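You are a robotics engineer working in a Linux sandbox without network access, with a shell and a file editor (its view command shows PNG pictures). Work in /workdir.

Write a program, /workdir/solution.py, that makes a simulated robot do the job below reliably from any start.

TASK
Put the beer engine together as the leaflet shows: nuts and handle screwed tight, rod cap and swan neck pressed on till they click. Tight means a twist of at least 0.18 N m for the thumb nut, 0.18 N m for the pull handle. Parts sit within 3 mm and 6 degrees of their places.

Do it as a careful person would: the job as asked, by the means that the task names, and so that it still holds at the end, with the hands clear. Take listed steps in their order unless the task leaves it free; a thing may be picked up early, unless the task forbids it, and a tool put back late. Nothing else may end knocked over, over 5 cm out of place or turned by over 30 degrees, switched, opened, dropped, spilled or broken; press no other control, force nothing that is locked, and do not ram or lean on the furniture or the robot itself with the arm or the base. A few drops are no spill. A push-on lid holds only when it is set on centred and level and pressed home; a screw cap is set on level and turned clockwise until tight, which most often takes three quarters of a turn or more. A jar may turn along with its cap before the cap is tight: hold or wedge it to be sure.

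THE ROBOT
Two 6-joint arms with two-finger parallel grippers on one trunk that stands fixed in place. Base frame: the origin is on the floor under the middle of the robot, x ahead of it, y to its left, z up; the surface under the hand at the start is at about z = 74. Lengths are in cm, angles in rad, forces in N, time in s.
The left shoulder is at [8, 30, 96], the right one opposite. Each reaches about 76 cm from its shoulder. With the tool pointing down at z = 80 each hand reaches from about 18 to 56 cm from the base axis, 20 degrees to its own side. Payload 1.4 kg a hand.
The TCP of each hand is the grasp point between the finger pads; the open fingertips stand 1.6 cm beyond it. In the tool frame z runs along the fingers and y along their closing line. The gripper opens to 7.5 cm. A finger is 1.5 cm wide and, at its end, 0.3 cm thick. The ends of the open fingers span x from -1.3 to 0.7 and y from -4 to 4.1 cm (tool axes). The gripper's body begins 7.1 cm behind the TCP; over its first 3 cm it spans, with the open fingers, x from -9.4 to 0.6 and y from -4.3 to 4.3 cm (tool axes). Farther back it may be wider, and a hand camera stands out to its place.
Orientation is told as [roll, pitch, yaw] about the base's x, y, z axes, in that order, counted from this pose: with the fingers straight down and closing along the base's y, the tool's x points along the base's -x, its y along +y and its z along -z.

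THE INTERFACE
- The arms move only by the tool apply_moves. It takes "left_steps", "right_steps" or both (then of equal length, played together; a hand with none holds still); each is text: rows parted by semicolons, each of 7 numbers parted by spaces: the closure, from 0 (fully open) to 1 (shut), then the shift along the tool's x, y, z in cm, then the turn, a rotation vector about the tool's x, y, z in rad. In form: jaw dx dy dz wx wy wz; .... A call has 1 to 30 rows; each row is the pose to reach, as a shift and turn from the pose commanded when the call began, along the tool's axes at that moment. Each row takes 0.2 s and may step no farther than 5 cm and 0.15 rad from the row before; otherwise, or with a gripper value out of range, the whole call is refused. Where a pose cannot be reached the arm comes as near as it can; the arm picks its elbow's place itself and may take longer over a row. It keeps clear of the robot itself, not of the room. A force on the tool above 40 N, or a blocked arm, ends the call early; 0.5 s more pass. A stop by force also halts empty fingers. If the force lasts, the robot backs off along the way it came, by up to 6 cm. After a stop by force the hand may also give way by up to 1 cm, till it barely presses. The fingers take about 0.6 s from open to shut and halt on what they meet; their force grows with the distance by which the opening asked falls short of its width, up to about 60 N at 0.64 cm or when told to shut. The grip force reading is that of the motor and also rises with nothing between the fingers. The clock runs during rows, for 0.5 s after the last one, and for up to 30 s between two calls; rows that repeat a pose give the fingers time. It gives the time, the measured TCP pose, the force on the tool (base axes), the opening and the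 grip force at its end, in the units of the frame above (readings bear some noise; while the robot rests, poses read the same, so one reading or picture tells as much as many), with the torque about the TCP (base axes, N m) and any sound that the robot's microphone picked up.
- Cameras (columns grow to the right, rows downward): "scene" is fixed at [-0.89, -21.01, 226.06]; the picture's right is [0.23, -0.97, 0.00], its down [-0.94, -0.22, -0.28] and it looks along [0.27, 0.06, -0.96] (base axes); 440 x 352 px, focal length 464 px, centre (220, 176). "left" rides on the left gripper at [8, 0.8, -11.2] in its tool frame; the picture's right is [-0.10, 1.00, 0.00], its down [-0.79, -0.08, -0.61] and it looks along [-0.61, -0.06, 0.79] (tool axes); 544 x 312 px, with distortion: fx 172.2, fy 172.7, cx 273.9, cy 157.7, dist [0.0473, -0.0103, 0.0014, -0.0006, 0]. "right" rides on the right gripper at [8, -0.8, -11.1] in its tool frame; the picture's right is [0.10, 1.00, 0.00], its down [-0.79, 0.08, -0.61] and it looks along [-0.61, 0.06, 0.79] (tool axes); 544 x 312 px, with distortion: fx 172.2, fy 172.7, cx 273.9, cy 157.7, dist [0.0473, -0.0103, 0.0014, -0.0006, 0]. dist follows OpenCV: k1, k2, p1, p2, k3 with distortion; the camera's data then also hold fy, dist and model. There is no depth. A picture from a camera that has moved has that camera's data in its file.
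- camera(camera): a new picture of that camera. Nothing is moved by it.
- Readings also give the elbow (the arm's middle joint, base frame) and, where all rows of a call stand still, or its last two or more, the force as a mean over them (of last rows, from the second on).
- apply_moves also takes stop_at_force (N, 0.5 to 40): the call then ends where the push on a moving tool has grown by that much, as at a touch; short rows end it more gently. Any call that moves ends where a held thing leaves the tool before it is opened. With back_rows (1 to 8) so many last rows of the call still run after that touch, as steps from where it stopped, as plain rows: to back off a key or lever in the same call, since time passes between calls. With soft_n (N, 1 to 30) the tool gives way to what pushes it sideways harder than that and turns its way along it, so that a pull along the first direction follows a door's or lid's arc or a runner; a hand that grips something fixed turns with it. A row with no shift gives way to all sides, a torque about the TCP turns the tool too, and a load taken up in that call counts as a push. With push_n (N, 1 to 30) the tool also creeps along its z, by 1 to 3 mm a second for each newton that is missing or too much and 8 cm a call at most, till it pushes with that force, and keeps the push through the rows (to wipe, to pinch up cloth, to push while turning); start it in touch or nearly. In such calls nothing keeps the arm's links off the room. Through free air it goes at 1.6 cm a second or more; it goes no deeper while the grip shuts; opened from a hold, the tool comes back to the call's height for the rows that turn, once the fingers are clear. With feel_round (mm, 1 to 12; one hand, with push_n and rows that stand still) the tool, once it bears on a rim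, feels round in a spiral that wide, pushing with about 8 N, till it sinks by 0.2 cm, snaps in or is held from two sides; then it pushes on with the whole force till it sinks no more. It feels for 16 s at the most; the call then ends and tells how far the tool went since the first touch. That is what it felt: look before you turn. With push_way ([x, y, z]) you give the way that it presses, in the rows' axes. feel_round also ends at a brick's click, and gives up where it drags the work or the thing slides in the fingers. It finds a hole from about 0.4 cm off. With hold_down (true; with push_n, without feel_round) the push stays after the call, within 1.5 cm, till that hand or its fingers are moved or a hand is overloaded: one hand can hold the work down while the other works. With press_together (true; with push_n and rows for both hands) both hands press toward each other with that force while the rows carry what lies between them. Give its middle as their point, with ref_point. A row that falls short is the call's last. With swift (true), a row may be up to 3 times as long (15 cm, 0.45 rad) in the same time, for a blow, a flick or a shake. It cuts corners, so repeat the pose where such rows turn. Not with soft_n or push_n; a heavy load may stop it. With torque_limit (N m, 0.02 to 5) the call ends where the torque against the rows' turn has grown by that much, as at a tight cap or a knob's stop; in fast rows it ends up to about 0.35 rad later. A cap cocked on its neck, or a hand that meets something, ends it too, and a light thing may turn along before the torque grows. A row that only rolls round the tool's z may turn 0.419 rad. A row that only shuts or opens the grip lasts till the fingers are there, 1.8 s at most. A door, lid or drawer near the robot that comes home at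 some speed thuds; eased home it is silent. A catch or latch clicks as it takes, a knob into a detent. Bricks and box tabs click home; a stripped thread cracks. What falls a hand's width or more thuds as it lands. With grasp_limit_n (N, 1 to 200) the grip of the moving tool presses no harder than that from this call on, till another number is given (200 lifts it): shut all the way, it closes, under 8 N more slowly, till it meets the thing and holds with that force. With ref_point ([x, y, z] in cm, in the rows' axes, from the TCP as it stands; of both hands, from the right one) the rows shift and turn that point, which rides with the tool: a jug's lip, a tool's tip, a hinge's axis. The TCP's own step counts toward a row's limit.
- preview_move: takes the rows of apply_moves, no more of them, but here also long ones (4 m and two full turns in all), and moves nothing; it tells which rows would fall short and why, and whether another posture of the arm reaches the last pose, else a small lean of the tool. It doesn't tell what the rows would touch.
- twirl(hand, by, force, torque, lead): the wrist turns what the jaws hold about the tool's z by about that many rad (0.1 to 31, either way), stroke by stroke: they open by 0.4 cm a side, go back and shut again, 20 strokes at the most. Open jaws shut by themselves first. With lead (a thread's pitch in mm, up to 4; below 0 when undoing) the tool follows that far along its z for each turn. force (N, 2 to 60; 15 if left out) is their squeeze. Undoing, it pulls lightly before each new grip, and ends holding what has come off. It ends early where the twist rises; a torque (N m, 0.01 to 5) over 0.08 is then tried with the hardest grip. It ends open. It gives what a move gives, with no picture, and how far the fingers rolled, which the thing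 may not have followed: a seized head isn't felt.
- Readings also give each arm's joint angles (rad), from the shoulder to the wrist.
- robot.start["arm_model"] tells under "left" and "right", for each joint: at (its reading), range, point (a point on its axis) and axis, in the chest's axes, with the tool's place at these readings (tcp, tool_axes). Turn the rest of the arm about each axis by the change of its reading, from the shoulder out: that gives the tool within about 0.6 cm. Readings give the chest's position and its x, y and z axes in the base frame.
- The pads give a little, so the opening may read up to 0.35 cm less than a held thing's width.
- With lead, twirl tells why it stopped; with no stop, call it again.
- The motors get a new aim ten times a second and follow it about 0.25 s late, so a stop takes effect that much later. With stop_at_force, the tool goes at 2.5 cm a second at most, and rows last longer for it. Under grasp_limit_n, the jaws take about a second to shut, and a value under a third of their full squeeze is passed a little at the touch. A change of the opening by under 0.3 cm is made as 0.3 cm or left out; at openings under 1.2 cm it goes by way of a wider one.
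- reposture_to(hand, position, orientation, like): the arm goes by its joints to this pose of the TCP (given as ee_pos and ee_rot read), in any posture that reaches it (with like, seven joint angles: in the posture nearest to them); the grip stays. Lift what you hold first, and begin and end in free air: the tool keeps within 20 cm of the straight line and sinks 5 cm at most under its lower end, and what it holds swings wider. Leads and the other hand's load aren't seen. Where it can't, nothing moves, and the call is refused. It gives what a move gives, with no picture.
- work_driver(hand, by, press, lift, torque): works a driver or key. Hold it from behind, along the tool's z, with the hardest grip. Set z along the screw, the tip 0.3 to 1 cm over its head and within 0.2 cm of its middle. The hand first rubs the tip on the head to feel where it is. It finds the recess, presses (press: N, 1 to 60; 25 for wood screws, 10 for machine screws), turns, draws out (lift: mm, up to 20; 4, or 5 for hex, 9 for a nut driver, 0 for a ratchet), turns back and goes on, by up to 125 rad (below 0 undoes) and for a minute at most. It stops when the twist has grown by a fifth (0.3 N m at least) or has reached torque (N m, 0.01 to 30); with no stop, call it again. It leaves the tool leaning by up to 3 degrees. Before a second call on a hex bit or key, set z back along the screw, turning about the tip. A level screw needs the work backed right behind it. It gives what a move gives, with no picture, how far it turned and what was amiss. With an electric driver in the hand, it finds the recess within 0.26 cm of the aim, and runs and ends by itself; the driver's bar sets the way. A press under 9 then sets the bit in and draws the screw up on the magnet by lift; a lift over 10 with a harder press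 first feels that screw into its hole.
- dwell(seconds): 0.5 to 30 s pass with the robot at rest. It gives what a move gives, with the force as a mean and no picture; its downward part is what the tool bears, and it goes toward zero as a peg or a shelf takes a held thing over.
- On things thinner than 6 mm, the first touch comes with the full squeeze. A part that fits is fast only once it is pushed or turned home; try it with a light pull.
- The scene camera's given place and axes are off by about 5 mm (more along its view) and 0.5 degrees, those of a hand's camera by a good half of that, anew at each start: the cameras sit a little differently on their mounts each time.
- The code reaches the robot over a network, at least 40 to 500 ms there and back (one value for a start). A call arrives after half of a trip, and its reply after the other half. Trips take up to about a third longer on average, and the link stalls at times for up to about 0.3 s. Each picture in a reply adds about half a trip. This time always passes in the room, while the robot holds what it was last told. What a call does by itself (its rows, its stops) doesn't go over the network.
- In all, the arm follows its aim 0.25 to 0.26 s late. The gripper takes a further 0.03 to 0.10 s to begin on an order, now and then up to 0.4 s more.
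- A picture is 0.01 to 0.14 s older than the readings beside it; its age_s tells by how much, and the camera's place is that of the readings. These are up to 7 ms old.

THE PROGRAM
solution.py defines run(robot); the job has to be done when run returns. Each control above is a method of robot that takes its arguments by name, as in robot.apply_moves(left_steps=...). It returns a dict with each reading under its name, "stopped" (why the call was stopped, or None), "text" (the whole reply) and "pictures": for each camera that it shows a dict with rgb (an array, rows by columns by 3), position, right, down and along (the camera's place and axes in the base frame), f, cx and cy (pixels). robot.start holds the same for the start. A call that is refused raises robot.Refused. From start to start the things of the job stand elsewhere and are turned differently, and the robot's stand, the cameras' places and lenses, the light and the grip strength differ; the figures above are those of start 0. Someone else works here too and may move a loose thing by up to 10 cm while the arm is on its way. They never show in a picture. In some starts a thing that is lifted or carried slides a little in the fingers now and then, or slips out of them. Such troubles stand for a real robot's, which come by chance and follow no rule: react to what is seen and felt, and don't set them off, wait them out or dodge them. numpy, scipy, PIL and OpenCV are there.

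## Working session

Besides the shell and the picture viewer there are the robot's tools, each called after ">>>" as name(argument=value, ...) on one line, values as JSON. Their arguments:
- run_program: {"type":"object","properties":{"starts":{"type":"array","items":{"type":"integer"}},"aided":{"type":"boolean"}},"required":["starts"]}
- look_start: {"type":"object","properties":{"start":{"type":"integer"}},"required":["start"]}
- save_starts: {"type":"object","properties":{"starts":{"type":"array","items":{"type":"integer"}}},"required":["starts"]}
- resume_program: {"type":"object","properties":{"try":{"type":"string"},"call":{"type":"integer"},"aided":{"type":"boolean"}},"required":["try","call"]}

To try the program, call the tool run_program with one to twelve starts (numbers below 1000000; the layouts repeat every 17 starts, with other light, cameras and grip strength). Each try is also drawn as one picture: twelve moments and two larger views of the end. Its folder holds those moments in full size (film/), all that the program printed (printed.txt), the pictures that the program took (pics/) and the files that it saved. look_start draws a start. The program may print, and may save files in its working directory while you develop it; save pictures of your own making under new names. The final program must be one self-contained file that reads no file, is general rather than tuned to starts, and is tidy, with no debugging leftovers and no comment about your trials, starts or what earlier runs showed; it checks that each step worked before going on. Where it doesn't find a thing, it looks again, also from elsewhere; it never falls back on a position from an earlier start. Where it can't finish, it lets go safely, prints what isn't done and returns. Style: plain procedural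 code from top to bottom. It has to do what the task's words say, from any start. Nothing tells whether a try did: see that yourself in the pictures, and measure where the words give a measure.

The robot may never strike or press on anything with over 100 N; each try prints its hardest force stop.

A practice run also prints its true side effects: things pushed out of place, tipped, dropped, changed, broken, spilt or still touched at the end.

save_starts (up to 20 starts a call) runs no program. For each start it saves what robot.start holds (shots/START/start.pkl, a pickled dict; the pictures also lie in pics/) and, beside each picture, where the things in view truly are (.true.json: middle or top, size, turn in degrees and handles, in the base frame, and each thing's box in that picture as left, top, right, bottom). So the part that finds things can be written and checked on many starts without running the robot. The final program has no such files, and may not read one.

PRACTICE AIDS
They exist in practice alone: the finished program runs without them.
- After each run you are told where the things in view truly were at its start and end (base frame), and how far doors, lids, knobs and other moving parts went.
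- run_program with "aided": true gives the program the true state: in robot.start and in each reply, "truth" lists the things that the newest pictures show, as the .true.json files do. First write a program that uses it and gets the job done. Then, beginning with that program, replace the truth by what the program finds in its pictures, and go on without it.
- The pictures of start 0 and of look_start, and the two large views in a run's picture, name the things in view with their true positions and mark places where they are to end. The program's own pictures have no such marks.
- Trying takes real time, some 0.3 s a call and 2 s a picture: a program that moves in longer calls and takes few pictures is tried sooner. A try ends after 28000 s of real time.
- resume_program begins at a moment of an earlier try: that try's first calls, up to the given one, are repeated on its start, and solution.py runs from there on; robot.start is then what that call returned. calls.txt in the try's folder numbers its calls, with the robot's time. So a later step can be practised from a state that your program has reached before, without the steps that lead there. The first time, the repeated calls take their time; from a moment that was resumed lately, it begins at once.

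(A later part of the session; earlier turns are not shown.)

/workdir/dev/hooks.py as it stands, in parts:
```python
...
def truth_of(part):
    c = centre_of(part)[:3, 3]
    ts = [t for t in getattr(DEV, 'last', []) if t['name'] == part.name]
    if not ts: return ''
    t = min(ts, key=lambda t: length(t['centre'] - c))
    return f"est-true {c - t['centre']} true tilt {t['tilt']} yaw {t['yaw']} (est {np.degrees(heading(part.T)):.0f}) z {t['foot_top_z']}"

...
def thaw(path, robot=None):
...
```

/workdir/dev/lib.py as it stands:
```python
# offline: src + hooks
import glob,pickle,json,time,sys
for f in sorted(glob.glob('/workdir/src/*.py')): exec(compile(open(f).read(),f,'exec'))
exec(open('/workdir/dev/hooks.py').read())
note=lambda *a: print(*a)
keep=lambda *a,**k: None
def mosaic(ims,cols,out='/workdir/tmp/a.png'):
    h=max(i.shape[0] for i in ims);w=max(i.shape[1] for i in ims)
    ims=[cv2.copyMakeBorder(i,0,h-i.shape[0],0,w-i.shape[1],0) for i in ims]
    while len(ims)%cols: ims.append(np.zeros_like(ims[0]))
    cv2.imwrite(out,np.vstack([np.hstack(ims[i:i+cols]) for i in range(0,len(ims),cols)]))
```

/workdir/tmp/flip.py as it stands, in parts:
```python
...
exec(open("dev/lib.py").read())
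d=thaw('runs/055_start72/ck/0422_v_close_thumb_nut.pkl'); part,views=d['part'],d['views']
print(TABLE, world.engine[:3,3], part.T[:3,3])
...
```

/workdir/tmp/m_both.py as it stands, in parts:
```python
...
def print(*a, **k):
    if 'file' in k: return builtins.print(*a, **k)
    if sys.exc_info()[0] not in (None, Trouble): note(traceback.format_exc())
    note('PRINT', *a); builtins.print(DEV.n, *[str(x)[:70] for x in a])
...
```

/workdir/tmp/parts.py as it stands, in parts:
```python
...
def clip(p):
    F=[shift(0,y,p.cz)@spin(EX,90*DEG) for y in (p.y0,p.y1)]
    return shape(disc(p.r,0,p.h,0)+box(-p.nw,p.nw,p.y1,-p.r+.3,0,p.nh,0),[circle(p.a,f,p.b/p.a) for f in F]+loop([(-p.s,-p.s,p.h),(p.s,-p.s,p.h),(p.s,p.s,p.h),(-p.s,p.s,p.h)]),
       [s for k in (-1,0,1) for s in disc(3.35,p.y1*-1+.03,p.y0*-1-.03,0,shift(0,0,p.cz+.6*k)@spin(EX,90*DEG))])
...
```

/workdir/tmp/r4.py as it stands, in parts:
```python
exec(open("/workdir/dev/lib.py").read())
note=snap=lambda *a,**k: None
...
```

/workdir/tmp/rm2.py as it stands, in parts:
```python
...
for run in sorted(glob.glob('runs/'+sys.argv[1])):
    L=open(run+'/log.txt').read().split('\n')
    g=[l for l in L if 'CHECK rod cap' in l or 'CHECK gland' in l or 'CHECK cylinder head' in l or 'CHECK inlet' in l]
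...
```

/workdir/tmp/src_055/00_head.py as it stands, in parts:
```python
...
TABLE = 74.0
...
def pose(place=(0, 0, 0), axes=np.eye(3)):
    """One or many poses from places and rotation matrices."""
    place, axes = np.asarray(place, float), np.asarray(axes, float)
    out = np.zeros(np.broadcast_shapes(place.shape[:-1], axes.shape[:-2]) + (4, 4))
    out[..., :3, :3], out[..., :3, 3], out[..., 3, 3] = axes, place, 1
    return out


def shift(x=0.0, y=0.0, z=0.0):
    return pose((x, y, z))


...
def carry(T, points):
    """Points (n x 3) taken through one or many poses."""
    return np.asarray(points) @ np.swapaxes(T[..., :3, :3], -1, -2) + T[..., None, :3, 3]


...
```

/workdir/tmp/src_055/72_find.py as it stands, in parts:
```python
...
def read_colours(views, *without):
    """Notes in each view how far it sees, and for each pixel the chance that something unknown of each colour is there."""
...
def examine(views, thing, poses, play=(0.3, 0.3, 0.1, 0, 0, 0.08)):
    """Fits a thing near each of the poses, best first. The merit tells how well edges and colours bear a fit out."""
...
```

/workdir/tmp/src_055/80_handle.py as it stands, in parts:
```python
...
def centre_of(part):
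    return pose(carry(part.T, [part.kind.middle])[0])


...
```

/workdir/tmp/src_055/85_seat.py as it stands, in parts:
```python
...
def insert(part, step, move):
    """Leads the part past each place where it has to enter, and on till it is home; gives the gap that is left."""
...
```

```bash
cd /workdir && ls runs/*/ck/*v_close* | sed 's/runs\///; s/\/ck\// /; s/_v_close//; s/.pkl//' | tr '\n' ';'; echo; grep -h "AGAIN" runs/05*/log.txt | cut -c1-170 | wc -l;  grep -H "AGAIN" runs/05[2345]*/log.txt | grep -v "placed True" | sed 's/runs\///; s/\/log.txt//' | cut -c1-200
```

```text
039_start10 0058_cylinder_head;039_start10 0066_gland_bush;039_start10 0072_inlet_poppet;039_start11 0058_cylinder_head;039_start11 0065_inlet_poppet;039_start12 0058_cylinder_head;039_start12 0200_inlet_poppet;039_start12 0207_inlet_poppet;039_start14 0171_pump_clip;039_start14 0208_pump_clip;039_start15 0057_cylinder_head;039_start15 0064_pump_cylinder;039_start15 0117_sealing_ring;039_start15 0157_sealing_ring;039_start2 0058_inlet_poppet;039_start7 0057_inlet_poppet;039_start9 0058_inlet_poppet;040_start12 0201_inlet_poppet;047_start17 0058_cylinder_head;047_start17 0065_pump_cylinder;047_start17 0188_pump_cylinder;047_start17 0195_pump_cylinder;047_start17 0202_pump_cylinder;047_start17 0959_pivot_pin;047_start17 1012_pivot_pin;047_start19 0057_inlet_poppet;047_start19 0749_drip_catcher;047_start20 0057_inlet_poppet;047_start20 0822_pivot_pin;047_start20 1063_pump_clip;047_start20 1091_pump_clip;047_start21 0058_cylinder_head;047_start24 0058_cylinder_head;047_start24 0065_inlet_poppet;047_start24 0103_sealing_ring;047_start24 0153_sealing_ring;047_start24 0281_pump_cylinder;047_start24 0510_thumb_nut;047_start26 0058_inlet_poppet;047_start26 0064_pump_cylinder;047_start26 0071_pump_cylinder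;047_start26 0871_rocker_arm;047_start26 1222_drip_catcher;047_start26 1342_drip_catcher;047_start26 1392_drip_catcher;047_start27 0059_gland_bush;047_start27 0066_inlet_poppet;047_start27 0353_thumb_nut;047_start28 0060_cylinder_head;047_start28 0068_inlet_poppet;047_start28 0132_sealing_ring;047_start28 0772_rocker_arm;047_start29 0651_gland_bush;047_start29 0932_drip_catcher;047_start31 0057_inlet_poppet;047_start31 0179_pump_cylinder;047_start31 0222_pump_cylinder;047_start31 0229_pump_cylinder;047_start31 1493_gland_bush;047_start31 1736_pivot_pin;047_start31 1830_drip_catcher;047_start31 1953_pump_clip;047_start31 1990_pump_clip;047_start31 2027_pump_clip;047_start31 2064_pump_clip;047_start31 2093_pump_clip;047_start31 2130_pump_clip;047_start31 2167_pump_clip;047_start31 2204_pump_clip;047_start32 0058_cylinder_head;047_start32 0065_gland_bush;047_start32 0102_sealing_ring;047_start32 0126_sealing_ring;047_start32 0169_sealing_ring;047_start32 0273_inlet_poppet;047_start32 0318_inlet_poppet;047_start32 0346_inlet_poppet;047_start32 0426_pump_cylinder;047_start32 0923_gland_bush;047_start32 1183_drip_catcher;047_start32 1211_drip_catcher;047_start32 1400_pull_handle;047_start33 0345_piston;047_start33 0387_piston;047_start33 0394_piston;047_start33 0400_piston;047_start33 1255_pull_handle;051_start26 0867_rocker_arm;051_start26 0873_rocker_arm;052_start18 0059_cylinder_head;052_start18 0065_inlet_poppet;052_start22 0058_cylinder_head;052_start22 0065_pump_cylinder;052_start22 0998_swan_neck;052_start23 0057_gland_bush;052_start23 0064_pump_cylinder;052_start25 0057_inlet_poppet;052_start25 0207_pump_cylinder;052_start25 0249_pump_cylinder;052_start25 0256_pump_cylinder;052_start25 1021_drip_catcher;052_start25 1149_swan_neck;052_start30 0057_inlet_poppet;052_start30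 0186_pump_cylinder;052_start30 0602_gland_bush;052_start30 1012_pull_handle;052_start30 1046_pull_handle;052_start34 0058_pump_cylinder;052_start34 0355_thumb_nut;052_start36 0057_cylinder_head;052_start36 0066_inlet_poppet;052_start36 0646_rocker_arm;052_start36 0696_rocker_arm;052_start36 0803_rod_cap;052_start36 1136_rod_cap;052_start36 1217_pivot_pin;052_start37 0059_cylinder_head;052_start37 0066_inlet_poppet;052_start41 0057_inlet_poppet;052_start41 0179_pump_cylinder;052_start44 0060_gland_bush;052_start44 0068_inlet_poppet;052_start44 0075_rocker_arm;052_start44 1000_pump_clip;052_start44 1047_pump_clip;052_start45 0059_cylinder_head;052_start45 0066_inlet_poppet;052_start45 0946_pump_clip;052_start48 0057_inlet_poppet;052_start48 0185_pump_cylinder;052_start48 0192_pump_cylinder;052_start48 0200_pump_cylinder;052_start48 0429_thumb_nut;052_start48 0824_rocker_arm;052_start48 1032_drip_catcher;053_start35 0057_inlet_poppet;053_start35 0811_swan_neck;053_start35 0817_swan_neck;053_start35 0824_swan_neck;053_start35 0863_swan_neck;053_start35 0869_swan_neck;053_start35 0875_swan_neck;053_start35 0913_swan_neck;053_start35 0920_swan_neck;053_start35 0927_swan_neck;053_start35 0966_swan_neck;053_start35 0973_swan_neck;053_start35 0980_swan_neck;053_start35 1018_swan_neck;053_start35 1025_swan_neck;053_start35 1032_swan_neck;053_start35 1070_swan_neck;053_start35 1076_swan_neck;053_start35 1084_swan_neck;053_start35 1123_swan_neck;053_start35 1130_swan_neck;053_start35 1137_swan_neck;053_start35 1174_swan_neck;053_start35 1180_swan_neck;053_start35 1188_swan_neck;053_start38 0059_pump_cylinder;053_start38 0883_swan_neck;053_start38 0890_swan_neck;053_start38 0897_swan_neck;053_start38 0934_swan_neck;053_start38 0940_swan_neck;053_start38 0948_swan_neck;053_start38 0985_swan_neck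;053_start38 0994_swan_neck;053_start38 1002_swan_neck;053_start38 1039_swan_neck;053_start38 1046_swan_neck;053_start38 1053_swan_neck;053_start38 1090_swan_neck;053_start38 1098_swan_neck;053_start38 1106_swan_neck;053_start38 1143_swan_neck;053_start38 1150_swan_neck;053_start38 1156_swan_neck;053_start38 1194_swan_neck;053_start38 1200_swan_neck;053_start38 1206_swan_neck;053_start38 1245_swan_neck;053_start38 1251_swan_neck;053_start38 1258_swan_neck;053_start39 0057_inlet_poppet;053_start39 0861_swan_neck;053_start39 0898_swan_neck;053_start39 0935_swan_neck;053_start39 0972_swan_neck;053_start39 1009_swan_neck;053_start39 1046_swan_neck;053_start39 1053_swan_neck;053_start39 1061_swan_neck;053_start39 1098_swan_neck;053_start39 1105_swan_neck;053_start39 1113_swan_neck;053_start39 1150_swan_neck;053_start40 0735_rod_cap;053_start40 0916_swan_neck;053_start40 0954_swan_neck;053_start40 0991_swan_neck;053_start40 1029_swan_neck;053_start40 1067_swan_neck;053_start40 1105_swan_neck;053_start40 1142_swan_neck;053_start40 1179_swan_neck;053_start40 1186_swan_neck;053_start40 1193_swan_neck;053_start42 0928_swan_neck;053_start42 0934_swan_neck;053_start42 0942_swan_neck;053_start42 0979_swan_neck;053_start42 0986_swan_neck;053_start42 0994_swan_neck;053_start42 1031_swan_neck;053_start42 1037_swan_neck;053_start42 1045_swan_neck;053_start42 1082_swan_neck;053_start42 1090_swan_neck;053_start42 1097_swan_neck;053_start42 1134_swan_neck;053_start42 1142_swan_neck;053_start42 1148_swan_neck;053_start42 1185_swan_neck;053_start42 1193_swan_neck;053_start42 1200_swan_neck;053_start42 1237_swan_neck;053_start42 1274_swan_neck;053_start42 1280_swan_neck;053_start42 1288_swan_neck;053_start43 0058_inlet_poppet;053_start43 0065_pump_cylinder;053_start43 0453_thumb_nut;053_start43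 0461_thumb_nut;053_start43 0468_thumb_nut;053_start43 0506_thumb_nut;053_start43 0515_thumb_nut;053_start43 0522_thumb_nut;053_start43 0560_thumb_nut;053_start43 0568_thumb_nut;053_start43 0575_thumb_nut;053_start43 0613_thumb_nut;053_start43 0619_thumb_nut;053_start43 0627_thumb_nut;053_start43 0664_thumb_nut;053_start43 0670_thumb_nut;053_start43 0679_thumb_nut;053_start43 0716_thumb_nut;053_start43 0724_thumb_nut;053_start43 0730_thumb_nut;053_start43 0769_thumb_nut;053_start43 0776_thumb_nut;053_start43 0783_thumb_nut;053_start43 0820_thumb_nut;053_start43 0828_thumb_nut;053_start43 0836_thumb_nut;053_start46 0579_gland_bush;053_start46 0917_swan_neck;053_start46 0923_swan_neck;053_start46 0930_swan_neck;053_start46 0968_swan_neck;053_start46 0976_swan_neck;053_start46 0982_swan_neck;053_start46 1019_swan_neck;053_start46 1026_swan_neck;053_start46 1032_swan_neck;053_start46 1070_swan_neck;053_start46 1077_swan_neck;053_start46 1084_swan_neck;053_start46 1121_swan_neck;053_start46 1128_swan_neck;053_start46 1136_swan_neck;053_start46 1174_swan_neck;053_start46 1181_swan_neck;053_start46 1189_swan_neck;053_start46 1227_swan_neck;053_start46 1235_swan_neck;053_start46 1242_swan_neck;053_start46 1280_swan_neck;053_start46 1288_swan_neck;053_start46 1294_swan_neck;053_start47 0057_inlet_poppet;053_start47 0661_rocker_arm;053_start47 0854_swan_neck;053_start47 0891_swan_neck;053_start47 0929_swan_neck;053_start47 0966_swan_neck;053_start47 1003_swan_neck;053_start47 1041_swan_neck;053_start47 1078_swan_neck;053_start47 1116_swan_neck;053_start49 0059_cylinder_head;053_start49 0066_gland_bush;053_start49 0073_pump_cylinder;053_start49 0961_pivot_pin;053_start49 1088_swan_neck;053_start49 1096_swan_neck;053_start49 1103_swan_neck;053_start49 1140_swan_neck;053_start49 1147_swan_neck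;053_start49 1154_swan_neck;053_start49 1192_swan_neck;053_start49 1200_swan_neck;053_start49 1206_swan_neck;053_start49 1243_swan_neck;053_start49 1250_swan_neck;053_start49 1257_swan_neck;053_start49 1294_swan_neck;053_start49 1302_swan_neck;053_start49 1309_swan_neck;053_start49 1346_swan_neck;053_start49 1353_swan_neck;053_start49 1359_swan_neck;053_start49 1396_swan_neck;053_start49 1404_swan_neck;053_start49 1411_swan_neck;053_start49 1448_swan_neck;053_start49 1455_swan_neck;053_start49 1462_swan_neck;053_start50 0058_inlet_poppet;053_start50 0065_pump_cylinder;053_start50 0712_rocker_arm;053_start50 0924_swan_neck;053_start50 0931_swan_neck;053_start50 0938_swan_neck;053_start50 0976_swan_neck;053_start50 0983_swan_neck;053_start50 0992_swan_neck;053_start50 1031_swan_neck;053_start50 1038_swan_neck;053_start50 1045_swan_neck;053_start50 1083_swan_neck;053_start50 1090_swan_neck;053_start50 1097_swan_neck;053_start50 1135_swan_neck;053_start50 1142_swan_neck;053_start50 1149_swan_neck;053_start50 1187_swan_neck;053_start50 1194_swan_neck;053_start50 1200_swan_neck;053_start50 1238_swan_neck;053_start50 1245_swan_neck;053_start50 1252_swan_neck;053_start50 1289_swan_neck;053_start50 1297_swan_neck;053_start50 1304_swan_neck;053_start51 0058_pump_cylinder;053_start51 0827_swan_neck;053_start51 0833_swan_neck;053_start51 0839_swan_neck;053_start51 0876_swan_neck;053_start51 0913_swan_neck;053_start51 0919_swan_neck;053_start51 0925_swan_neck;053_start51 0963_swan_neck;053_start51 0970_swan_neck;053_start51 0978_swan_neck;053_start51 1015_swan_neck;053_start51 1022_swan_neck;053_start51 1028_swan_neck;053_start51 1066_swan_neck;053_start51 1072_swan_neck;053_start51 1079_swan_neck;053_start51 1116_swan_neck;053_start51 1123_swan_neck;053_start51 1130_swan_neck;053_start51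 1167_swan_neck;053_start51 1173_swan_neck;053_start51 1180_swan_neck;053_start53 0057_cylinder_head;053_start53 0064_inlet_poppet;053_start53 0071_rocker_arm;053_start53 0078_pump_cylinder;053_start53 0847_swan_neck;053_start53 0854_swan_neck;053_start53 0861_swan_neck;053_start53 0898_swan_neck;053_start53 0906_swan_neck;053_start53 0912_swan_neck;053_start53 0949_swan_neck;053_start53 0956_swan_neck;053_start53 0963_swan_neck;053_start53 1000_swan_neck;053_start53 1007_swan_neck;053_start53 1013_swan_neck;053_start53 1050_swan_neck;053_start53 1058_swan_neck;053_start53 1065_swan_neck;053_start53 1102_swan_neck;053_start53 1139_swan_neck;053_start53 1146_swan_neck;053_start53 1152_swan_neck;053_start53 1189_swan_neck;053_start53 1195_swan_neck;053_start53 1203_swan_neck;054_start43 0058_inlet_poppet;054_start43 0461_thumb_nut;054_start43 1236_pull_handle;054_start43 1243_pull_handle;054_start43 1280_pull_handle;054_start43 1286_pull_handle;054_start43 1293_pull_handle;054_start43 1330_pull_handle;054_start43 1336_pull_handle;054_start43 1343_pull_handle;054_start43 1380_pull_handle;054_start43 1386_pull_handle;054_start43 1392_pull_handle;054_start43 1429_pull_handle;054_start43 1436_pull_handle;054_start43 1473_pull_handle;054_start43 1479_pull_handle;054_start43 1516_pull_handle;054_start43 1523_pull_handle;054_start43 1560_pull_handle;054_start43 1567_pull_handle;054_start43 1573_pull_handle;054_start54 0057_cylinder_head;054_start54 0064_inlet_poppet;054_start54 0150_inlet_poppet;054_start55 0057_inlet_poppet;054_start55 0063_pump_cylinder;054_start55 0466_sealing_ring;054_start55 0582_pump_cylinder;054_start55 1277_rod_cap;054_start56 0059_inlet_poppet;054_start56 0192_pump_cylinder;054_start57 0057_inlet_poppet;054_start59 0059_inlet_poppet;054_start59 0911_swan_neck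;054_start60 0059_pump_cylinder;054_start60 0924_drip_catcher;054_start61 0060_gland_bush;054_start61 0067_inlet_poppet;054_start62 0058_inlet_poppet;054_start65 0057_inlet_poppet;054_start65 0064_pump_cylinder;054_start65 1335_pull_handle;054_start66 0057_cylinder_head;054_start67 0058_cylinder_head;054_start67 0065_pump_cylinder;054_start67 1065_swan_neck;054_start67 1072_swan_neck;054_start67 1079_swan_neck;055_start69 0058_inlet_poppet;055_start69 0693_rod_cap;055_start69 0920_pump_clip;055_start71 0704_rocker_arm;055_start72 0422_thumb_nut;055_start73 0058_inlet_poppet;055_start73 0841_drip_catcher;055_start76 0059_inlet_poppet;055_start76 0065_pump_cylinder;055_start76 0209_pump_cylinder;055_start77 0058_inlet_poppet;055_start77 0648_gland_bush;055_start78 0060_gland_bush;055_start78 0067_inlet_poppet;055_start81 0059_inlet_poppet;055_start82 0928_drip_catcher;055_start82 1018_swan_neck;055_start82 1025_swan_neck;055_start82 1031_swan_neck;055_start82 1130_pump_clip;055_start83 0058_cylinder_head;055_start83 0066_pump_cylinder;055_start83 0860_pivot_pin;055_start83 1035_swan_neck;055_start83 1041_swan_neck;055_start83 1048_swan_neck;055_start83 1151_pump_clip;055_start84 0057_cylinder_head;055_start84 0065_inlet_poppet;055_start84 0365_thumb_nut;055_start84 0931_drip_catcher;
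140
052_start25:[207 349s 877r] AGAIN pump cylinder [40.3 48.7 77.8] tilt 0 yaw -83 merit 0.19 sure True err [ 0.2 -0.3  0.1] true tilt 0 yaw -102.0 placed False
052_start25:[256 452s 978r] AGAIN pump cylinder [40.2 48.9 77.8] tilt 0 yaw -83 merit 0.23 sure True err [ 0.1 -0.1  0.1] true tilt 0 yaw -102.0 placed False
052_start25:[1021 1657s 2556r] AGAIN drip catcher [52.5 17.7 75. ] tilt 0 yaw 102 merit 0.43 sure True err [ 0.4 -0.7 -0. ] true tilt 0 yaw -79.0 placed False
052_start30:[186 377s 845r] AGAIN pump cylinder [30.2 38.9 77.8] tilt 0 yaw -162 merit 0.43 sure True err [0.  0.1 0.1] true tilt 0 yaw 26.0 placed False
052_start30:[602 1308s 1917r] AGAIN gland bush [45.6 31.8 75. ] tilt 0 yaw -47 merit 0.69 sure True err [-0.  -0.  -0.1] true tilt 0 yaw 65.0 placed False
052_start30:[1012 1860s 2619r] AGAIN pull handle [ 26.  -25.9  75.8] tilt 89 yaw 176 merit 0.26 sure True err [-0.1 -0.3  0.3] true tilt 85 yaw -95.0 placed False
052_start34:[355 650s 1207r] AGAIN thumb nut [45.5 -6.1 74.7] tilt 0 yaw 65 merit 0.44 sure True err [-0.3  0.  -0.1] true tilt 0 yaw 57.0 placed False
052_start36:[646 1204s 1897r] AGAIN rocker arm [ 55.5 -24.2  74.9] tilt 90 yaw 9 merit 0.29 sure True err [-0.3  0.4 -0.3] true tilt 90 yaw 10.0 placed False
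052_start36:[696 1295s 1978r] AGAIN rocker arm [ 53.9 -29.   76.4] tilt 0 yaw 10 merit 0.33 sure True err [-0.4  0.2 -0.2] true tilt 0 yaw 10.0 placed False
052_start36:[803 1463s 2142r] AGAIN rod cap [17.5 59.3 74.9] tilt 90 yaw -54 merit 0.29 sure True err [-0.7  1.3  0. ] true tilt 87 yaw -150.0 placed False
052_start36:[1217 1884s 2744r] AGAIN pivot pin [ 44.7 -11.7  76.7] tilt 90 yaw 2 merit 0.43 sure True err [-0.2  0.3 -0.1] true tilt 90 yaw -88.0 placed False
< truncated lines 14-30 >
...ed False
053_start39:[1009 1849s 2778r] AGAIN swan neck [64.9 30.  82.4] tilt 0 yaw -108 merit 0.25 sure True err [ 0.   0.6 -0.2] true tilt 3 yaw -108.0 placed False
053_start39:[1061 1977s 2971r] AGAIN swan neck [65.  29.9 82.4] tilt 0 yaw -108 merit 0.23 sure True err [ 0.1  0.5 -0.2] true tilt 3 yaw -108.0 placed False
053_start39:[1113 2107s 3164r] AGAIN swan neck [65.  29.9 82.4] tilt 0 yaw -108 merit 0.24 sure True err [ 0.1  0.5 -0.2] true tilt 3 yaw -108.0 placed False
053_start39:[1150 2189s 3290r] AGAIN swan neck [65.  30.  82.4] tilt 0 yaw -107 merit 0.26 sure True err [ 0.1  0.6 -0.2] true tilt 3 yaw -108.0 placed False
053_start40:[735 1312s 2090r] AGAIN rod cap [24.7 44.7 74.9] tilt 0 yaw -155 merit 0.53 sure True err [-0.4  0.6 -0. ] true tilt 0 yaw -95.0 placed False
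053_start40:[916 1553s 2439r] AGAIN swan neck [54.1 39.6 82.4] tilt 0 yaw -91 merit 0.27 sure True err [-0.2  0.5 -0.2] true tilt 3 yaw -92.0 placed False
053_start40:[954 1640s 2567r] AGAIN swan neck [54.2 39.5 82.3] tilt 0 yaw -92 merit 0.25 sure True err [-0.1  0.4 -0.3] true tilt 3 yaw -92.0 placed False
053_start40:[991 1719s 2686r] AGAIN swan neck [54.2 39.5 82.3] tilt 0 yaw -93 merit 0.28 sure True err [-0.1  0.4 -0.3] true tilt 3 yaw -92.0 placed False
053_start40:[1029 1804s 2795r] AGAIN swan neck [54.2 39.5 82.3] tilt 0 yaw -92 merit 0.26 sure True err [-0.1  0.4 -0.3] true tilt 3 yaw -92.0 placed False
053_start40:[1067 1891s 2944r] AGAIN swan neck [54.2 39.5 82.3] tilt 0 yaw -93 merit 0.27 sure True err [-0.1  0.4 -0.3] true tilt 3 yaw -92.0 placed False
053_start40:[1105 1983s 3081r] AGAIN swan neck [54.3 39.5 82.3] tilt 0 yaw -93 merit 0.27 sure True err [-0.   0.4 -0.3] true tilt 3 yaw -92.0 placed False
053_start40:[1142 2064s 3210r] AGAIN swan neck [54.2 39.5 82.4] tilt 0 yaw -91 merit 0.26 sure True err [-0.1  0.4 -0.2] true tilt 3 yaw -92.0 placed False
053_start40:[1193 2184s 3368r] AGAIN swan neck [54.2 39.6 82.4] tilt 0 yaw -95 merit 0.23 sure True err [-0.1  0.5 -0.2] true tilt 3 yaw -92.0 placed False
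053_start42:[942 1502s 2526r] AGAIN swan neck [67.  41.6 82.4] tilt 0 yaw -91 merit 0.22 sure True err [-0.   0.5 -0.2] true tilt 3 yaw -91.0 placed False
053_start42:[994 1613s 2682r] AGAIN swan neck [67.  41.6 82.4] tilt 0 yaw -92 merit 0.24 sure True err [ 0.   0.5 -0.2] true tilt 3 yaw -91.0 placed False
053_start42:[1045 1722s 2835r] AGAIN swan neck [67.1 41.6 82.4] tilt 0 yaw -92 merit 0.20 sure True err [ 0.1  0.5 -0.2] true tilt 3 yaw -91.0 placed False
053_start42:[1097 1839s 3009r] AGAIN swan neck [67.  41.6 82.5] tilt 0 yaw -91 merit 0.22 sure True err [ 0.   0.5 -0.1] true tilt 3 yaw -91.0 placed False
053_start42:[1148 1953s 3191r] AGAIN swan neck [67.  41.6 82.5] tilt 0 yaw -91 merit 0.23 sure True err [ 0.   0.5 -0.1] true tilt 3 yaw -91.0 placed False
053_start42:[1200 2068s 3352r] AGAIN swan neck [67.  41.6 82.5] tilt 0 yaw -92 merit 0.22 sure True err [ 0.   0.5 -0.1] true tilt 3 yaw -91.0 placed False
053_start42:[1237 2145s 3438r] AGAIN swan neck [67.  41.7 82.5] tilt 0 yaw -91 merit 0.25 sure True err [ 0.   0.6 -0.1] true tilt 3 yaw -91.0 placed False
053_start42:[1288 2262s 3557r] AGAIN swan neck [67.  41.5 82.5] tilt 0 yaw -91 merit 0.23 sure True err [-0.   0.4 -0.1] true tilt 3 yaw -91.0 placed False
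053_start43:[627 1147s 1558r] AGAIN thumb nut [ 60.3 -54.4  74.8] tilt 0 yaw -175 merit 0.20 sure True err [ -6.  -51.9 -11.6] true tilt 0 yaw -169.0 placed False
053_start43:[679 1258s 1685r] AGAIN thumb nut [ 59.5 -54.4  74.8] tilt 0 yaw 2 merit 0.20 sure True err [ -6.8 -51.9 -11.6] true tilt 0 yaw -169.0 placed False
053_start43:[783 1488s 1920r] AGAIN thumb nut [ 60.2 -54.9  74.7] tilt 0 yaw -165 merit 0.20 sure True err [ -6.1 -52.4 -11.7] true tilt 0 yaw -169.0 placed False
053_start43:[836 1611s 2045r] AGAIN thumb nut [ 48.  -31.3  76.8] tilt 0 yaw -68 merit 0.15 sure True err [-18.3 -28.8  -9.6] true tilt 0 yaw -169.0 placed False
053_start46:[579 1099s 1746r] AGAIN gland bush [36.2 46.3 75.1] tilt 0 yaw 171 merit 0.45 sure True err [-0.2  0.4 -0. ] true tilt 0 yaw -125.0 placed False
053_start46:[930 1501s 2347r] AGAIN swan neck [52.5 33.2 82.4] tilt 0 yaw -88 merit 0.21 sure True err [ -4.9 -18.8  -0.3] true tilt 4 yaw -38.0 placed False
053_start46:[1242 2237s 3383r] AGAIN swan neck [ 18.3 -25.4  74.8] tilt 90 yaw 1 merit 0.15 sure True err [-40.4 -78.8  -7.8] true tilt 5 yaw -56.0 placed False
053_start46:[1294 2354s 3501r] AGAIN swan neck [ 18.3 -29.9  74.8] tilt 90 yaw 1 merit 0.16 sure True err [-40.4 -83.3  -7.8] true tilt 5 yaw -56.0 placed False
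053_start47:[661 1358s 2095r] AGAIN rocker arm [ 35.5 -15.9  76.5] tilt 0 yaw -31 merit 0.34 sure True err [ 0.  -0.2 -0.1] true tilt 0 yaw -31.0 placed False
053_start47:[854 1645s 2505r] AGAIN swan neck [52.8 42.2 82.5] tilt 0 yaw -90 merit 0.27 sure True err [ 0.1  0.  -0.1] true tilt 3 yaw -91.0 placed False
053_start47:[891 1734s 2631r] AGAIN swan neck [52.7 42.2 82.4] tilt 0 yaw -91 merit 0.26 sure True err [ 0.   0.  -0.2] true tilt 3 yaw -91.0 placed False
053_start47:[929 1819s 2752r] AGAIN swan neck [52.8 42.2 82.4] tilt 0 yaw -91 merit 0.27 sure True err [ 0.1 -0.  -0.2] true tilt 3 yaw -91.0 placed False
053_start47:[966 1910s 2892r] AGAIN swan neck [52.7 42.4 82.4] tilt 0 yaw -91 merit 0.26 sure True err [-0.   0.2 -0.2] true tilt 3 yaw -91.0 placed False
053_start47:[1003 1996s 3005r] AGAIN swan neck [52.7 42.4 82.4] tilt 0 yaw -91 merit 0.26 sure True err [-0.   0.2 -0.2] true tilt 3 yaw -91.0 placed False
053_start47:[1041 2091s 3153r] AGAIN swan neck [52.7 42.2 82.4] tilt 0 yaw -91 merit 0.26 sure True err [ 0.   0.  -0.2] true tilt 3 yaw -91.0 placed False
053_start47:[1078 2183s 3288r] AGAIN swan neck [52.7 42.3 82.4] tilt 0 yaw -90 merit 0.28 sure True err [-0.   0.1 -0.2] true tilt 3 yaw -91.0 placed False
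053_start47:[1116 2277s 3401r] AGAIN swan neck [52.7 42.2 82.3] tilt 0 yaw -92 merit 0.26 sure True err [ 0.   0.  -0.3] true tilt 3 yaw -91.0 placed False
053_start49:[961 1591s 2481r] AGAIN pivot pin [ 41.  -23.   74.9] tilt 90 yaw 99 merit 0.30 sure True err [-0.3  0.5  0.2] true tilt 85 yaw 11.0 placed False
053_start49:[1103 1820s 2797r] AGAIN swan neck [58.  18.4 82.4] tilt 0 yaw -87 merit 0.19 sure True err [ 0.1  0.4 -0.2] true tilt 3 yaw -85.0 placed False
053_start49:[1154 1936s 2966r] AGAIN swan neck [58.  18.4 82.3] tilt 0 yaw -87 merit 0.19 sure True err [ 0.1  0.4 -0.3] true tilt 3 yaw -85.0 placed False
053_start49:[1206 2066s 3143r] AGAIN swan neck [58.1 18.4 82.2] tilt 0 yaw -85 merit 0.22 sure True err [ 0.2  0.4 -0.4] true tilt 3 yaw -85.0 placed False
053_start49:[1257 2186s 3310r] AGAIN swan neck [58.  18.4 82.3] tilt 0 yaw -86 merit 0.18 sure True err [ 0.1  0.4 -0.3] true tilt 3 yaw -85.0 placed False
053_start49:[1309 2315s 3445r] AGAIN swan neck [58.  18.3 82.4] tilt 0 yaw -86 merit 0.18 sure True err [ 0.1  0.3 -0.2] true tilt 3 yaw -85.0 placed False
053_start49:[1359 2435s 3556r] AGAIN swan neck [58.  18.3 82.3] tilt 0 yaw -88 merit 0.19 sure True err [ 0.1  0.3 -0.3] true tilt 3 yaw -85.0 placed False
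053_start49:[1411 2557s 3665r] AGAIN swan neck [57.9 18.4 82.4] tilt 0 yaw -86 merit 0.17 sure True err [ 0.   0.4 -0.2] true tilt 3 yaw -85.0 placed False
053_start49:[1462 2687s 3777r] AGAIN swan neck [57.9 18.4 82.3] tilt 0 yaw -89 merit 0.22 sure True err [ 0.   0.4 -0.3] true tilt 3 yaw -85.0 placed False
053_start50:[712 1225s 2029r] AGAIN rocker arm [ 35.4 -51.4  76.5] tilt 0 yaw 103 merit 0.34 sure True err [-0.2 -0.9 -0.1] true tilt 0 yaw 102.0 placed False
053_start50:[938 1515s 2424r] AGAIN swan neck [55.4 16.  82.3] tilt 0 yaw -96 merit 0.20 sure True err [ 3.1  4.  -0.3] true tilt 3 yaw -99.0 placed False
053_start50:[1304 2397s 3543r] AGAIN swan neck [ 23.  -13.   74.7] tilt 90 yaw -0 merit 0.16 sure True err [-29.3 -25.   -7.9] true tilt 3 yaw -98.0 placed False
053_start51:[839 1321s 2100r] AGAIN swan neck [52.3 18.  82.6] tilt 0 yaw -95 merit 0.24 sure True err [-0.1  1.  -0. ] true tilt 4 yaw -86.0 placed False
053_start51:[876 1393s 2178r] AGAIN swan neck [52.2 17.3 82.5] tilt 0 yaw -85 merit 0.25 sure True err [-0.2  0.3 -0.1] true tilt 4 yaw -86.0 placed False
053_start51:[925 1504s 2307r] AGAIN swan neck [52.2 17.4 82.4] tilt 0 yaw -86 merit 0.24 sure True err [-7.7  6.  -0.6] true tilt 6 yaw -160.0 placed False
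053_start51:[978 1620s 2454r] AGAIN swan neck [ 91.4 -60.8  75. ] tilt 90 yaw -78 merit 0.17 sure True err [ 28.8 -69.4  -9. ] true tilt 14 yaw -148.0 placed False
053_start51:[1028 1736s 2625r] AGAIN swan neck [69.3 31.2 74.8] tilt 90 yaw 3 merit 0.16 sure True err [ 5.9 21.6 -8.9] true tilt 10 yaw -145.0 placed False
053_start51:[1180 2097s 3176r] AGAIN swan neck [67.4 18.6 74.9] tilt 90 yaw 92 merit 0.15 sure True err [ 13.5 -10.6  -7.8] true tilt 5 yaw 162.0 placed False
053_start53:[861 1641s 2404r] AGAIN swan neck [45.4 47.4 82.6] tilt 0 yaw -90 merit 0.22 sure True err [-0.1  0.8 -0. ] true tilt 3 yaw -88.0 placed False
053_start53:[912 1760s 2568r] AGAIN swan neck [45.1 47.5 82.6] tilt 0 yaw -86 merit 0.21 sure True err [-0.4  0.9 -0. ] true tilt 3 yaw -88.0 placed False
053_start53:[963 1881s 2743r] AGAIN swan neck [45.3 47.5 82.5] tilt 0 yaw -89 merit 0.24 sure True err [-0.2  0.9 -0.1] true tilt 3 yaw -88.0 placed False
053_start53:[1013 2006s 2911r] AGAIN swan neck [45.1 47.6 82.5] tilt 0 yaw -85 merit 0.22 sure True err [-0.4  1.  -0.1] true tilt 3 yaw -88.0 placed False
053_start53:[1065 2131s 3093r] AGAIN swan neck [45.3 47.4 82.6] tilt 0 yaw -88 merit 0.22 sure True err [-0.2  0.8 -0. ] true tilt 3 yaw -88.0 placed False
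053_start53:[1102 2222s 3234r] AGAIN swan neck [45.3 47.4 82.6] tilt 0 yaw -89 merit 0.25 sure True err [-0.2  0.8 -0. ] true tilt 3 yaw -88.0 placed False
053_start53:[1152 2347s 3380r] AGAIN swan neck [45.2 47.4 82.6] tilt 0 yaw -87 merit 0.23 sure True err [-0.3  0.8 -0. ] true tilt 3 yaw -88.0 placed False
053_start53:[1203 2472s 3497r] AGAIN swan neck [45.2 47.4 82.6] tilt 0 yaw -88 merit 0.24 sure True err [-0.3  0.8  0. ] true tilt 3 yaw -88.0 placed False
054_start43:[461 776s 1301r] AGAIN thumb nut [ 75.1 -21.1  74.7] tilt 0 yaw -20 merit 0.61 sure True err [-0.  -0.4 -0.1] true tilt 0 yaw -41.0 placed False
054_start54:[150 279s 758r] AGAIN inlet poppet [71.6 55.3 75.2] tilt 0 yaw 129 merit 0.37 sure True err [ 0.4  1.  -0.1] true tilt 0 yaw 11.0 placed False
054_start55:[466 663s 1223r] AGAIN sealing ring [30.4 -9.5 74.4] tilt 0 yaw 29 merit 0.64 sure True err [-0.2  0.4  0.2] true tilt 0 yaw -80.0 placed False
054_start55:[582 854s 1390r] AGAIN pump cylinder [28.9 52.1 77.8] tilt 0 yaw -71 merit 0.16 sure True err [0.3 0.7 0.1] true tilt 0 yaw -72.0 placed False
054_start55:[1277 2190s 3062r] AGAIN rod cap [ 46.1 -11.8  74.8] tilt 0 yaw -164 merit 0.61 sure True err [-0.2  0.2 -0.1] true tilt 0 yaw 35.0 placed False
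054_start55:[1645 2717s 3728r] AGAIN swan neck [57.4 10.3 92.9] tilt 1 yaw -95 merit 0.00 sure True err [ 0.1  0.2 -0.2] true tilt 0 yaw -95.0 placed False
054_start56:[192 367s 840r] AGAIN pump cylinder [50.7 45.8 77.8] tilt 0 yaw 130 merit 0.28 sure True err [-0.   0.5  0.1] true tilt 0 yaw 94.0 placed False
054_start56:[1252 2094s 3016r] AGAIN swan neck [62.   5.3 92.9] tilt 2 yaw -87 merit 0.00 sure True err [ 0.2  0.1 -0.1] true tilt 0 yaw -85.0 placed False
054_start59:[911 1553s 2284r] AGAIN swan neck [67.  41.8 82.4] tilt 1 yaw -90 merit 0.29 sure True err [-0.   0.7 -0.2] true tilt 3 yaw -91.0 placed False
054_start59:[1033 1731s 2504r] AGAIN swan neck [62.4 15.6 92.8] tilt 1 yaw -91 merit 0.29 sure True err [ 0.1  0.5 -0.2] true tilt 0 yaw -95.0 placed False
054_start60:[924 1626s 2326r] AGAIN drip catcher [43.4 19.2 74.9] tilt 0 yaw -78 merit 0.48 sure True err [ 0.   0.1 -0.1] true tilt 0 yaw 102.0 placed False
054_start60:[1266 2037s 2947r] AGAIN swan neck [62.3  5.2 92.8] tilt 1 yaw -87 merit 0.00 sure True err [ 0.4  0.  -0.2] true tilt 0 yaw -86.0 placed False
054_start67:[1079 1740s 2457r] AGAIN swan neck [62.1 -4.9 93. ] tilt 1 yaw -89 merit 0.12 sure True err [-0.3  0.  -0. ] true tilt 0 yaw -97.0 placed False
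055_start69:[693 1285s 2079r] AGAIN rod cap [37.6 14.1 74.9] tilt 90 yaw 57 merit 0.40 sure True err [-0.1  0.2 -0. ] true tilt 87 yaw -41.0 placed False
055_start69:[920 1592s 2505r] AGAIN pump clip [ 39.4 -23.   78.2] tilt 0 yaw 87 merit 0.43 sure True err [ 0.1 -0.1  0. ] true tilt 0 yaw 87.0 placed False
055_start71:[704 1604s 2492r] AGAIN rocker arm [ 33.4 -22.9  76.6] tilt 0 yaw -39 merit 0.30 sure True err [-0.1  0.4  0. ] true tilt 0 yaw -37.0 placed False
055_start71:[1013 2073s 3285r] AGAIN swan neck [62.2 15.5 92.9] tilt 1 yaw -87 merit 0.00 sure True err [ 0.3  0.3 -0.1] true tilt 0 yaw -87.0 placed False
055_start72:[422 732s 1393r] AGAIN thumb nut [38.2 -4.6 74.6] tilt 0 yaw -151 merit 0.39 sure True err [-0.9  1.9 -2.5] true tilt 0 yaw -6.0 placed False
055_start73:[841 1517s 2454r] AGAIN drip catcher [41.9 10.  74.8] tilt 0 yaw -144 merit 0.42 sure True err [ 0.   0.2 -0.2] true tilt 0 yaw -145.0 placed False
055_start76:[209 373s 919r] AGAIN pump cylinder [39.6 54.5 77.7] tilt 0 yaw -153 merit 0.22 sure True err [ 0.3 -0.2 -0. ] true tilt 0 yaw -103.0 placed False
055_start77:[648 1306s 2088r] AGAIN gland bush [52.2 17.8 75. ] tilt 0 yaw 143 merit 0.50 sure True err [ 0.1  0.3 -0.1] true tilt 0 yaw -79.0 placed False
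055_start78:[927 1539s 2515r] AGAIN swan neck [57.  10.6 92.8] tilt 0 yaw -87 merit 0.00 sure True err [ 0.1  0.5 -0.2] true tilt 0 yaw -87.0 placed False
055_start82:[928 1450s 2557r] AGAIN drip catcher [35.6 27.6 74.8] tilt 0 yaw 53 merit 0.44 sure True err [-0.   0.4 -0.2] true tilt 0 yaw -127.0 placed False
055_start82:[1031 1620s 2769r] AGAIN swan neck [70.  44.3 82.5] tilt 2 yaw -80 merit 0.21 sure True err [ 0.2  0.8 -0.1] true tilt 3 yaw -78.0 placed False
055_start82:[1130 1771s 2987r] AGAIN pump clip [ 73.3 -33.1  77.9] tilt 0 yaw 29 merit 0.45 sure True err [ 0.  -0.2 -0.3] true tilt 0 yaw 29.0 placed False
055_start83:[654 1378s 2392r] AGAIN gland bush [ 62.2 -12.4  86.1] tilt 0 yaw -90 merit 0.25 sure True err [ 0.3  0.1 -0. ] true tilt 2 yaw -161.0 placed False
055_start83:[860 1701s 2892r] AGAIN pivot pin [ 56.9 -48.1  76.8] tilt 90 yaw 0 merit 0.32 sure True err [-0.2 -0.4 -0. ] true tilt 90 yaw -89.0 placed False
055_start83:[1048 2046s 3313r] AGAIN swan neck [61.9 -4.8 93. ] tilt 1 yaw -89 merit 0.14 sure True err [ 0.1  0.  -0. ] true tilt 0 yaw -87.0 placed False
055_start83:[1151 2248s 3568r] AGAIN pump clip [ 42.6 -65.2  78.1] tilt 0 yaw -177 merit 0.26 sure True err [-0.2 -1.  -0.1] true tilt 0 yaw -175.0 placed False
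055_start84:[365 716s 1325r] AGAIN thumb nut [ 52.6 -19.2  74.7] tilt 180 yaw 161 merit 0.30 sure True err [-0.1  8.2 -2.3] true tilt 0 yaw 152.0 placed False
055_start84:[931 2144s 3074r] AGAIN drip catcher [40.1 -4.8 75.1] tilt 0 yaw -71 merit 0.45 sure True err [-0.2 -0.3  0.1] true tilt 0 yaw 109.0 placed False
```

```bash
cd /workdir && cat > tmp/flip.py <<'E'
import sys; sys.path.insert(0,'dev')
exec(open("dev/lib.py").read())
fs=[f for n in ('thumb_nut','gland_bush','rod_cap') for f in sorted(glob.glob(f'runs/0[45]*/ck/*v_close_{n}.pkl')) if '053_start43' not in f]
for fn in fs:
    try: d=thaw(fn)
    except Exception as e: continue
    part,views=d['part'],d['views']
    if not views: continue
    read_colours(views,part)
    mid=centre_of(part)[:3,3]; out=[]
    for r in part.kind.rests[::2]:
        T=pose(np.r_[mid[:2]-carry(r,[part.kind.middle])[0,:2],TABLE])@r
        f=examine(views,part,[T,shift(z=.1)@T,shift(z=-.1)@T])[0]
        out.append(f'{f.T[2,3]-T[2,3]:5.2f} {f.merit:.2f}')
    print(fn[5:].replace('/ck/',' ').replace('_v_close','')[:-4],len(views),'est',int(np.degrees(np.arccos(np.clip(part.T[2,2],-1,1)))),'|',' | '.join(out),'|',truth_of(part).split('yaw')[0][9:])
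E
OMP_NUM_THREADS=1 python3 tmp/flip.py
```

```text
047_start24 0510_thumb_nut 3 est 89 | -0.11 0.30 |  0.29 0.26 | [0.07 0.3  0.06] true tilt 90 
047_start27 0353_thumb_nut 3 est 0 | -0.04 0.47 |  0.13 0.24 | [-0.19  0.44 -0.04] true tilt 0 
052_start34 0355_thumb_nut 3 est 0 | -0.09 0.43 |  0.35 0.23 | [-0.32  0.03 -0.11] true tilt 0 
052_start48 0429_thumb_nut 3 est 0 | -0.15 0.58 |  0.30 0.33 | [-0.27 -0.19 -0.16] true tilt 0 
054_start43 0461_thumb_nut 3 est 0 | -0.05 0.62 |  0.15 0.28 | [-0.04 -0.37 -0.07] true tilt 0 
055_start72 0422_thumb_nut 3 est 0 | -0.22 0.38 |  0.05 0.47 | [-0.89  1.87 -2.55] true tilt 0 
055_start84 0365_thumb_nut 3 est 179 | -0.26 0.25 | -0.09 0.38 | [-0.06  8.22 -2.28] true tilt 0 
047_start27 0059_gland_bush 3 est 179 | -0.08 0.21 | -0.07 0.39 | [-0.11  0.54 -0.06] true tilt 180 
047_start29 0651_gland_bush 3 est 179 | -0.07 0.22 |  0.14 0.39 | [-2.77  1.73 -2.23] true tilt 0 
047_start31 1493_gland_bush 3 est 0 | -0.06 0.51 |  0.09 0.20 | [-0.11  1.15 -0.07] true tilt 0 
047_start32 0065_gland_bush 3 est 0 | -0.24 0.48 | -0.12 0.20 | [ 0.09  0.08 -0.24] true tilt 0 
047_start32 0923_gland_bush 3 est 0 | -0.33 0.54 | -0.30 0.22 | [-0.19  0.47 -0.38] true tilt 0 
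052_start23 0057_gland_bush 3 est 0 |  0.29 0.56 |  0.08 0.20 | [0.07 0.41 0.28] true tilt 0 
052_start30 0602_gland_bush 3 est 0 | -0.05 0.70 | -0.05 0.20 | [-0.02 -0.03 -0.05] true tilt 0 
052_start44 0060_gland_bush 3 est 179 | -0.03 0.20 | -0.04 0.47 | [ 0.44 -0.41 -0.04] true tilt 180 
053_start46 0579_gland_bush 3 est 0 | -0.03 0.46 | -0.16 0.18 | [-0.21  0.37 -0.02] true tilt 0 
053_start49 0066_gland_bush 3 est 0 | -0.11 0.46 | -0.10 0.18 | [ 0.07  0.17 -0.11] true tilt 0 
054_start61 0060_gland_bush 3 est 180 | -0.01 0.18 | -0.00 0.35 | [-0.16  0.43  0.01] true tilt 180 
055_start77 0648_gland_bush 3 est 0 | -0.10 0.49 |  0.10 0.19 | [ 0.13  0.3  -0.09] true tilt 0 
055_start78 0060_gland_bush 3 est 179 | -0.13 0.18 | -0.13 0.41 | [-0.14  0.52 -0.13] true tilt 180 
052_start36 0803_rod_cap 3 est 89 |  0.17 0.26 |  0.04 0.23 | [-0.7   1.3   0.03] true tilt 87 
052_start36 1136_rod_cap 3 est 89 |  0.12 0.24 | -0.08 0.22 | [-0.48  0.33  0.11] true tilt 87 
053_start40 0735_rod_cap 3 est 0 |  0.02 0.53 | -0.00 0.17 | [-0.41  0.55 -0.03] true tilt 0 
054_start55 1277_rod_cap 3 est 0 | -0.08 0.61 | -0.11 0.24 | [-0.15  0.18 -0.07] true tilt 0 
055_start69 0693_rod_cap 3 est 89 |  0.11 0.22 | -0.23 0.23 | [-0.09  0.22 -0.05] true tilt 87 
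```

```bash
cd /workdir && python3 dev/lg.py 55:84 313 540 | cut -c1-170 | head -50
```

```text
== 055_start84
313 CHECK cylinder head [-.09 .03 9.86] z[-.9 -.4] yaw0.4 sc [.43 .46] e-t [.07 -.34 .12] tt 0 z [83.7, 86.3]
313 STEP 5 thumb nut (458, 155)
313 PLAN thumb nut right score .29 final True width 2.6 tilt 45 az 10 G [-.88 . 2.04]
324 load .40 [52] e-t [.33 -.55 .01] tt 0 z [76.2, 77.8]
325  . r 13 at [8.17 -8.33 14.45] F [-2 0 0] w .11  the held thing left the tool  the held thing left the tool
325 PRINT thumb nut: the right arm  the held thing left the tool
358 engine seen left None
358 engine seen right None
358 engine seen right None
365 AGAIN thumb nut [52.6 -19.2 74.7] tilt 180 yaw 161 merit .30 sure True err [-.1 8.2 -2.3] tt 0 yaw 152.0 placed False
365 PLAN thumb nut right score .01 final False width 2.6 tilt 40 az 100 G [.95 . -.36]
378 load .45 [54] e-t [.1 -.36 -.04] tt 179 z [76.1, 77.7]
384 PLAN thumb nut right score .28 final True width 2.6 tilt 60 az 10 G [-1.05 . 1.79]
396 load .27 [62] e-t [-.13 -.43 .09] tt 90 z [76.2, 79.0]
399 load .39 [43] e-t [.04 -.33 .25] tt 4 z [87.6, 89.4]
401 INHAND thumb nut [-.04 .01 -.02] [-.1 . .]
401 m [-.12 3.93 13.73] z[-.2 .8] yaw100.7 sc [.36 .39 .44 .14] e-t [-. -.31 .02] tt 4 z [87.6, 89.4] 
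404 m [-.05 4.12 12.86] z[-.1 .6] yaw100.2 sc [.4 .31 .4 .15] e-t [.09 -.38 .05] tt 4 z [86.8, 88.5] 
407 m [-.19 4.21 12.85] z[.2 .5] yaw100.4 sc [.4 .32 .42 .12] e-t [.07 -.35 -.06] tt 3 z [86.8, 88.6] 
410 m [-.1 4.3 12.84] z[.1 .4] yaw100.2 sc [.41 .32 .42 .12] e-t [.06 -.34 -.07] tt 3 z [86.8, 88.6] 
418 m [-.05 4.38 11.9] z[.3 -.8] yaw99.8 sc [.38 .27 .4 .15] e-t [.12 -.28 -.11] tt 0 z [86.0, 87.6] 
418 SEATED thumb nut .59 [-.05 4.38 11.9] z[.3 -.8] yaw99.8
421 m [-.07 4.4 11.91] z[.5 -1.3] yaw99.8 sc [.37 .23 .41 .18] e-t [.14 -.27 -.1] tt 0 z [86.0, 87.6] 
425 CHECK thumb nut [. 4.4 11.9] z[.6 -1.5] yaw99.8 sc [.16 .3] e-t [.14 -.34 -.11] tt 0 z [86.0, 87.6]
439 CHECK thumb nut [.01 4.34 11.69] z[-.1 -.1] yaw100.0 sc [.07 .23] e-t [.09 -.35 -.12] tt 0 z [85.8, 87.4]
453 CHECK thumb nut [. 4.33 11.51] z[.1 -.1] yaw100.0 sc [.13 .26] e-t [.09 -.34 -.1] tt 0 z [85.6, 87.2]
460 CHECK thumb nut [-.08 4.3 12.61] z[-2.4 -3.9] yaw100.1 sc [.05 .5] e-t [.01 -.22 1.1] tt 0 z [85.5, 87.1]
474 CHECK thumb nut [-.17 4.34 12.55] z[-1.8 -4.3] yaw100.1 sc [.05 .6] e-t [.03 -.14 1.13] tt 0 z [85.4, 87.0]
488 CHECK thumb nut [-.27 4.33 13.01] z[. -6.2] yaw100.1 sc [.03 .59] e-t [-. -.06 1.69] tt 0 z [85.3, 86.9]
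502 CHECK thumb nut [-.24 4.34 13.36] z[-1.7 -7.3] yaw100.2 sc [.05 .56] e-t [-.01 -.07 2.04] tt 0 z [85.3, 86.9]
502 PRINT thumb nut: the thumb nut does not run down its thread
512 ATSEAT thumb nut [.11 4.27 11.39] z[.2 -.1] yaw0.0 score .30 merit .32 e-t [.08 -.32 .] tt 0 z [85.3, 86.9]
512 AGAIN thumb nut [66.3 -12.9 86.2] tilt 0 yaw -90 merit .30 sure True err [. -.4 .1] tt 0 yaw 73.0 placed True
520 CHECK thumb nut [.1 4.28 11.32] z[.2 -.1] yaw0.0 sc [.1 .05] e-t [.03 -.42 .01] tt 0 z [85.3, 86.9]
522 CHECK cylinder head [-.14 -.08 10.11] z[.2 7.5] yaw-.6 sc [.31 .54] e-t [.15 -.32 .09] tt 8 z [83.3, 87.4]
535 CHECK thumb nut [.02 4.35 11.41] z[-.2 .5] yaw100.0 sc [.23 .54] e-t [.11 -.34 -.] tt 0 z [85.4, 87.0]
535 STEP 6 thumb nut (458, 188)
535 PLAN thumb nut right score .83 final True width 2.6 tilt 45 az 35 G [-.88 . 2.04]
```

```bash
cd /workdir && cat dev/sn.py | head -20; python3 dev/sn.py 055_start84 453 462
```

```text
#!/usr/bin/env python3
# sn.py run from to [pattern] [scale] -> tmp/a.png mosaic of snaps
import sys,glob,cv2,numpy as np,os
r=sys.argv[1].split(":"); run=glob.glob(f"/workdir/runs/{int(r[0]):03d}_"+(f"start{r[1]}" if len(r)>1 else "*"))[0]; a,b=int(sys.argv[2]),int(sys.argv[3]); pat=sys.argv[4] if len(sys.argv)>4 else ''; sc=float(sys.argv[5]) if len(sys.argv)>5 else 1
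fs=[f for f in sorted(glob.glob(run+'/snaps/*.jpg')) if a<=int(os.path.basename(f)[:4])<=b and pat in os.path.basename(f)]
tiles=[]
for f in fs:
    im=cv2.imread(f); tiles+=[im[:,i:i+360] for i in range(0,im.shape[1],360)]
cols=4 if len(tiles)<=16 else 6
while len(tiles)%cols: tiles.append(np.zeros_like(tiles[0]))
im=np.vstack([np.hstack(tiles[i:i+cols]) for i in range(0,len(tiles),cols)])
if cols==6: sc*=.75
cv2.imwrite('/workdir/tmp/a.png',cv2.resize(im,None,fx=sc,fy=sc,interpolation=cv2.INTER_AREA)); print(len(fs),im.shape)Traceback (most recent call last):
  File "/workdir/dev/sn.py", line 4, in <module>
    r=sys.argv[1].split(":"); run=glob.glob(f"/workdir/runs/{int(r[0]):03d}_"+(f"start{r[1]}" if len(r)>1 else "*"))[0]; a,b=int(sys.argv[2]),int(sys.argv[3]); pat=sys.argv[4] if len(sys.argv)>4 else ''; sc=float(sys.argv[5]) if len(sys.argv)>5 else 1
                                                             ~~~^^^^^^
ValueError: invalid literal for int() with base 10: '055_start84'
```

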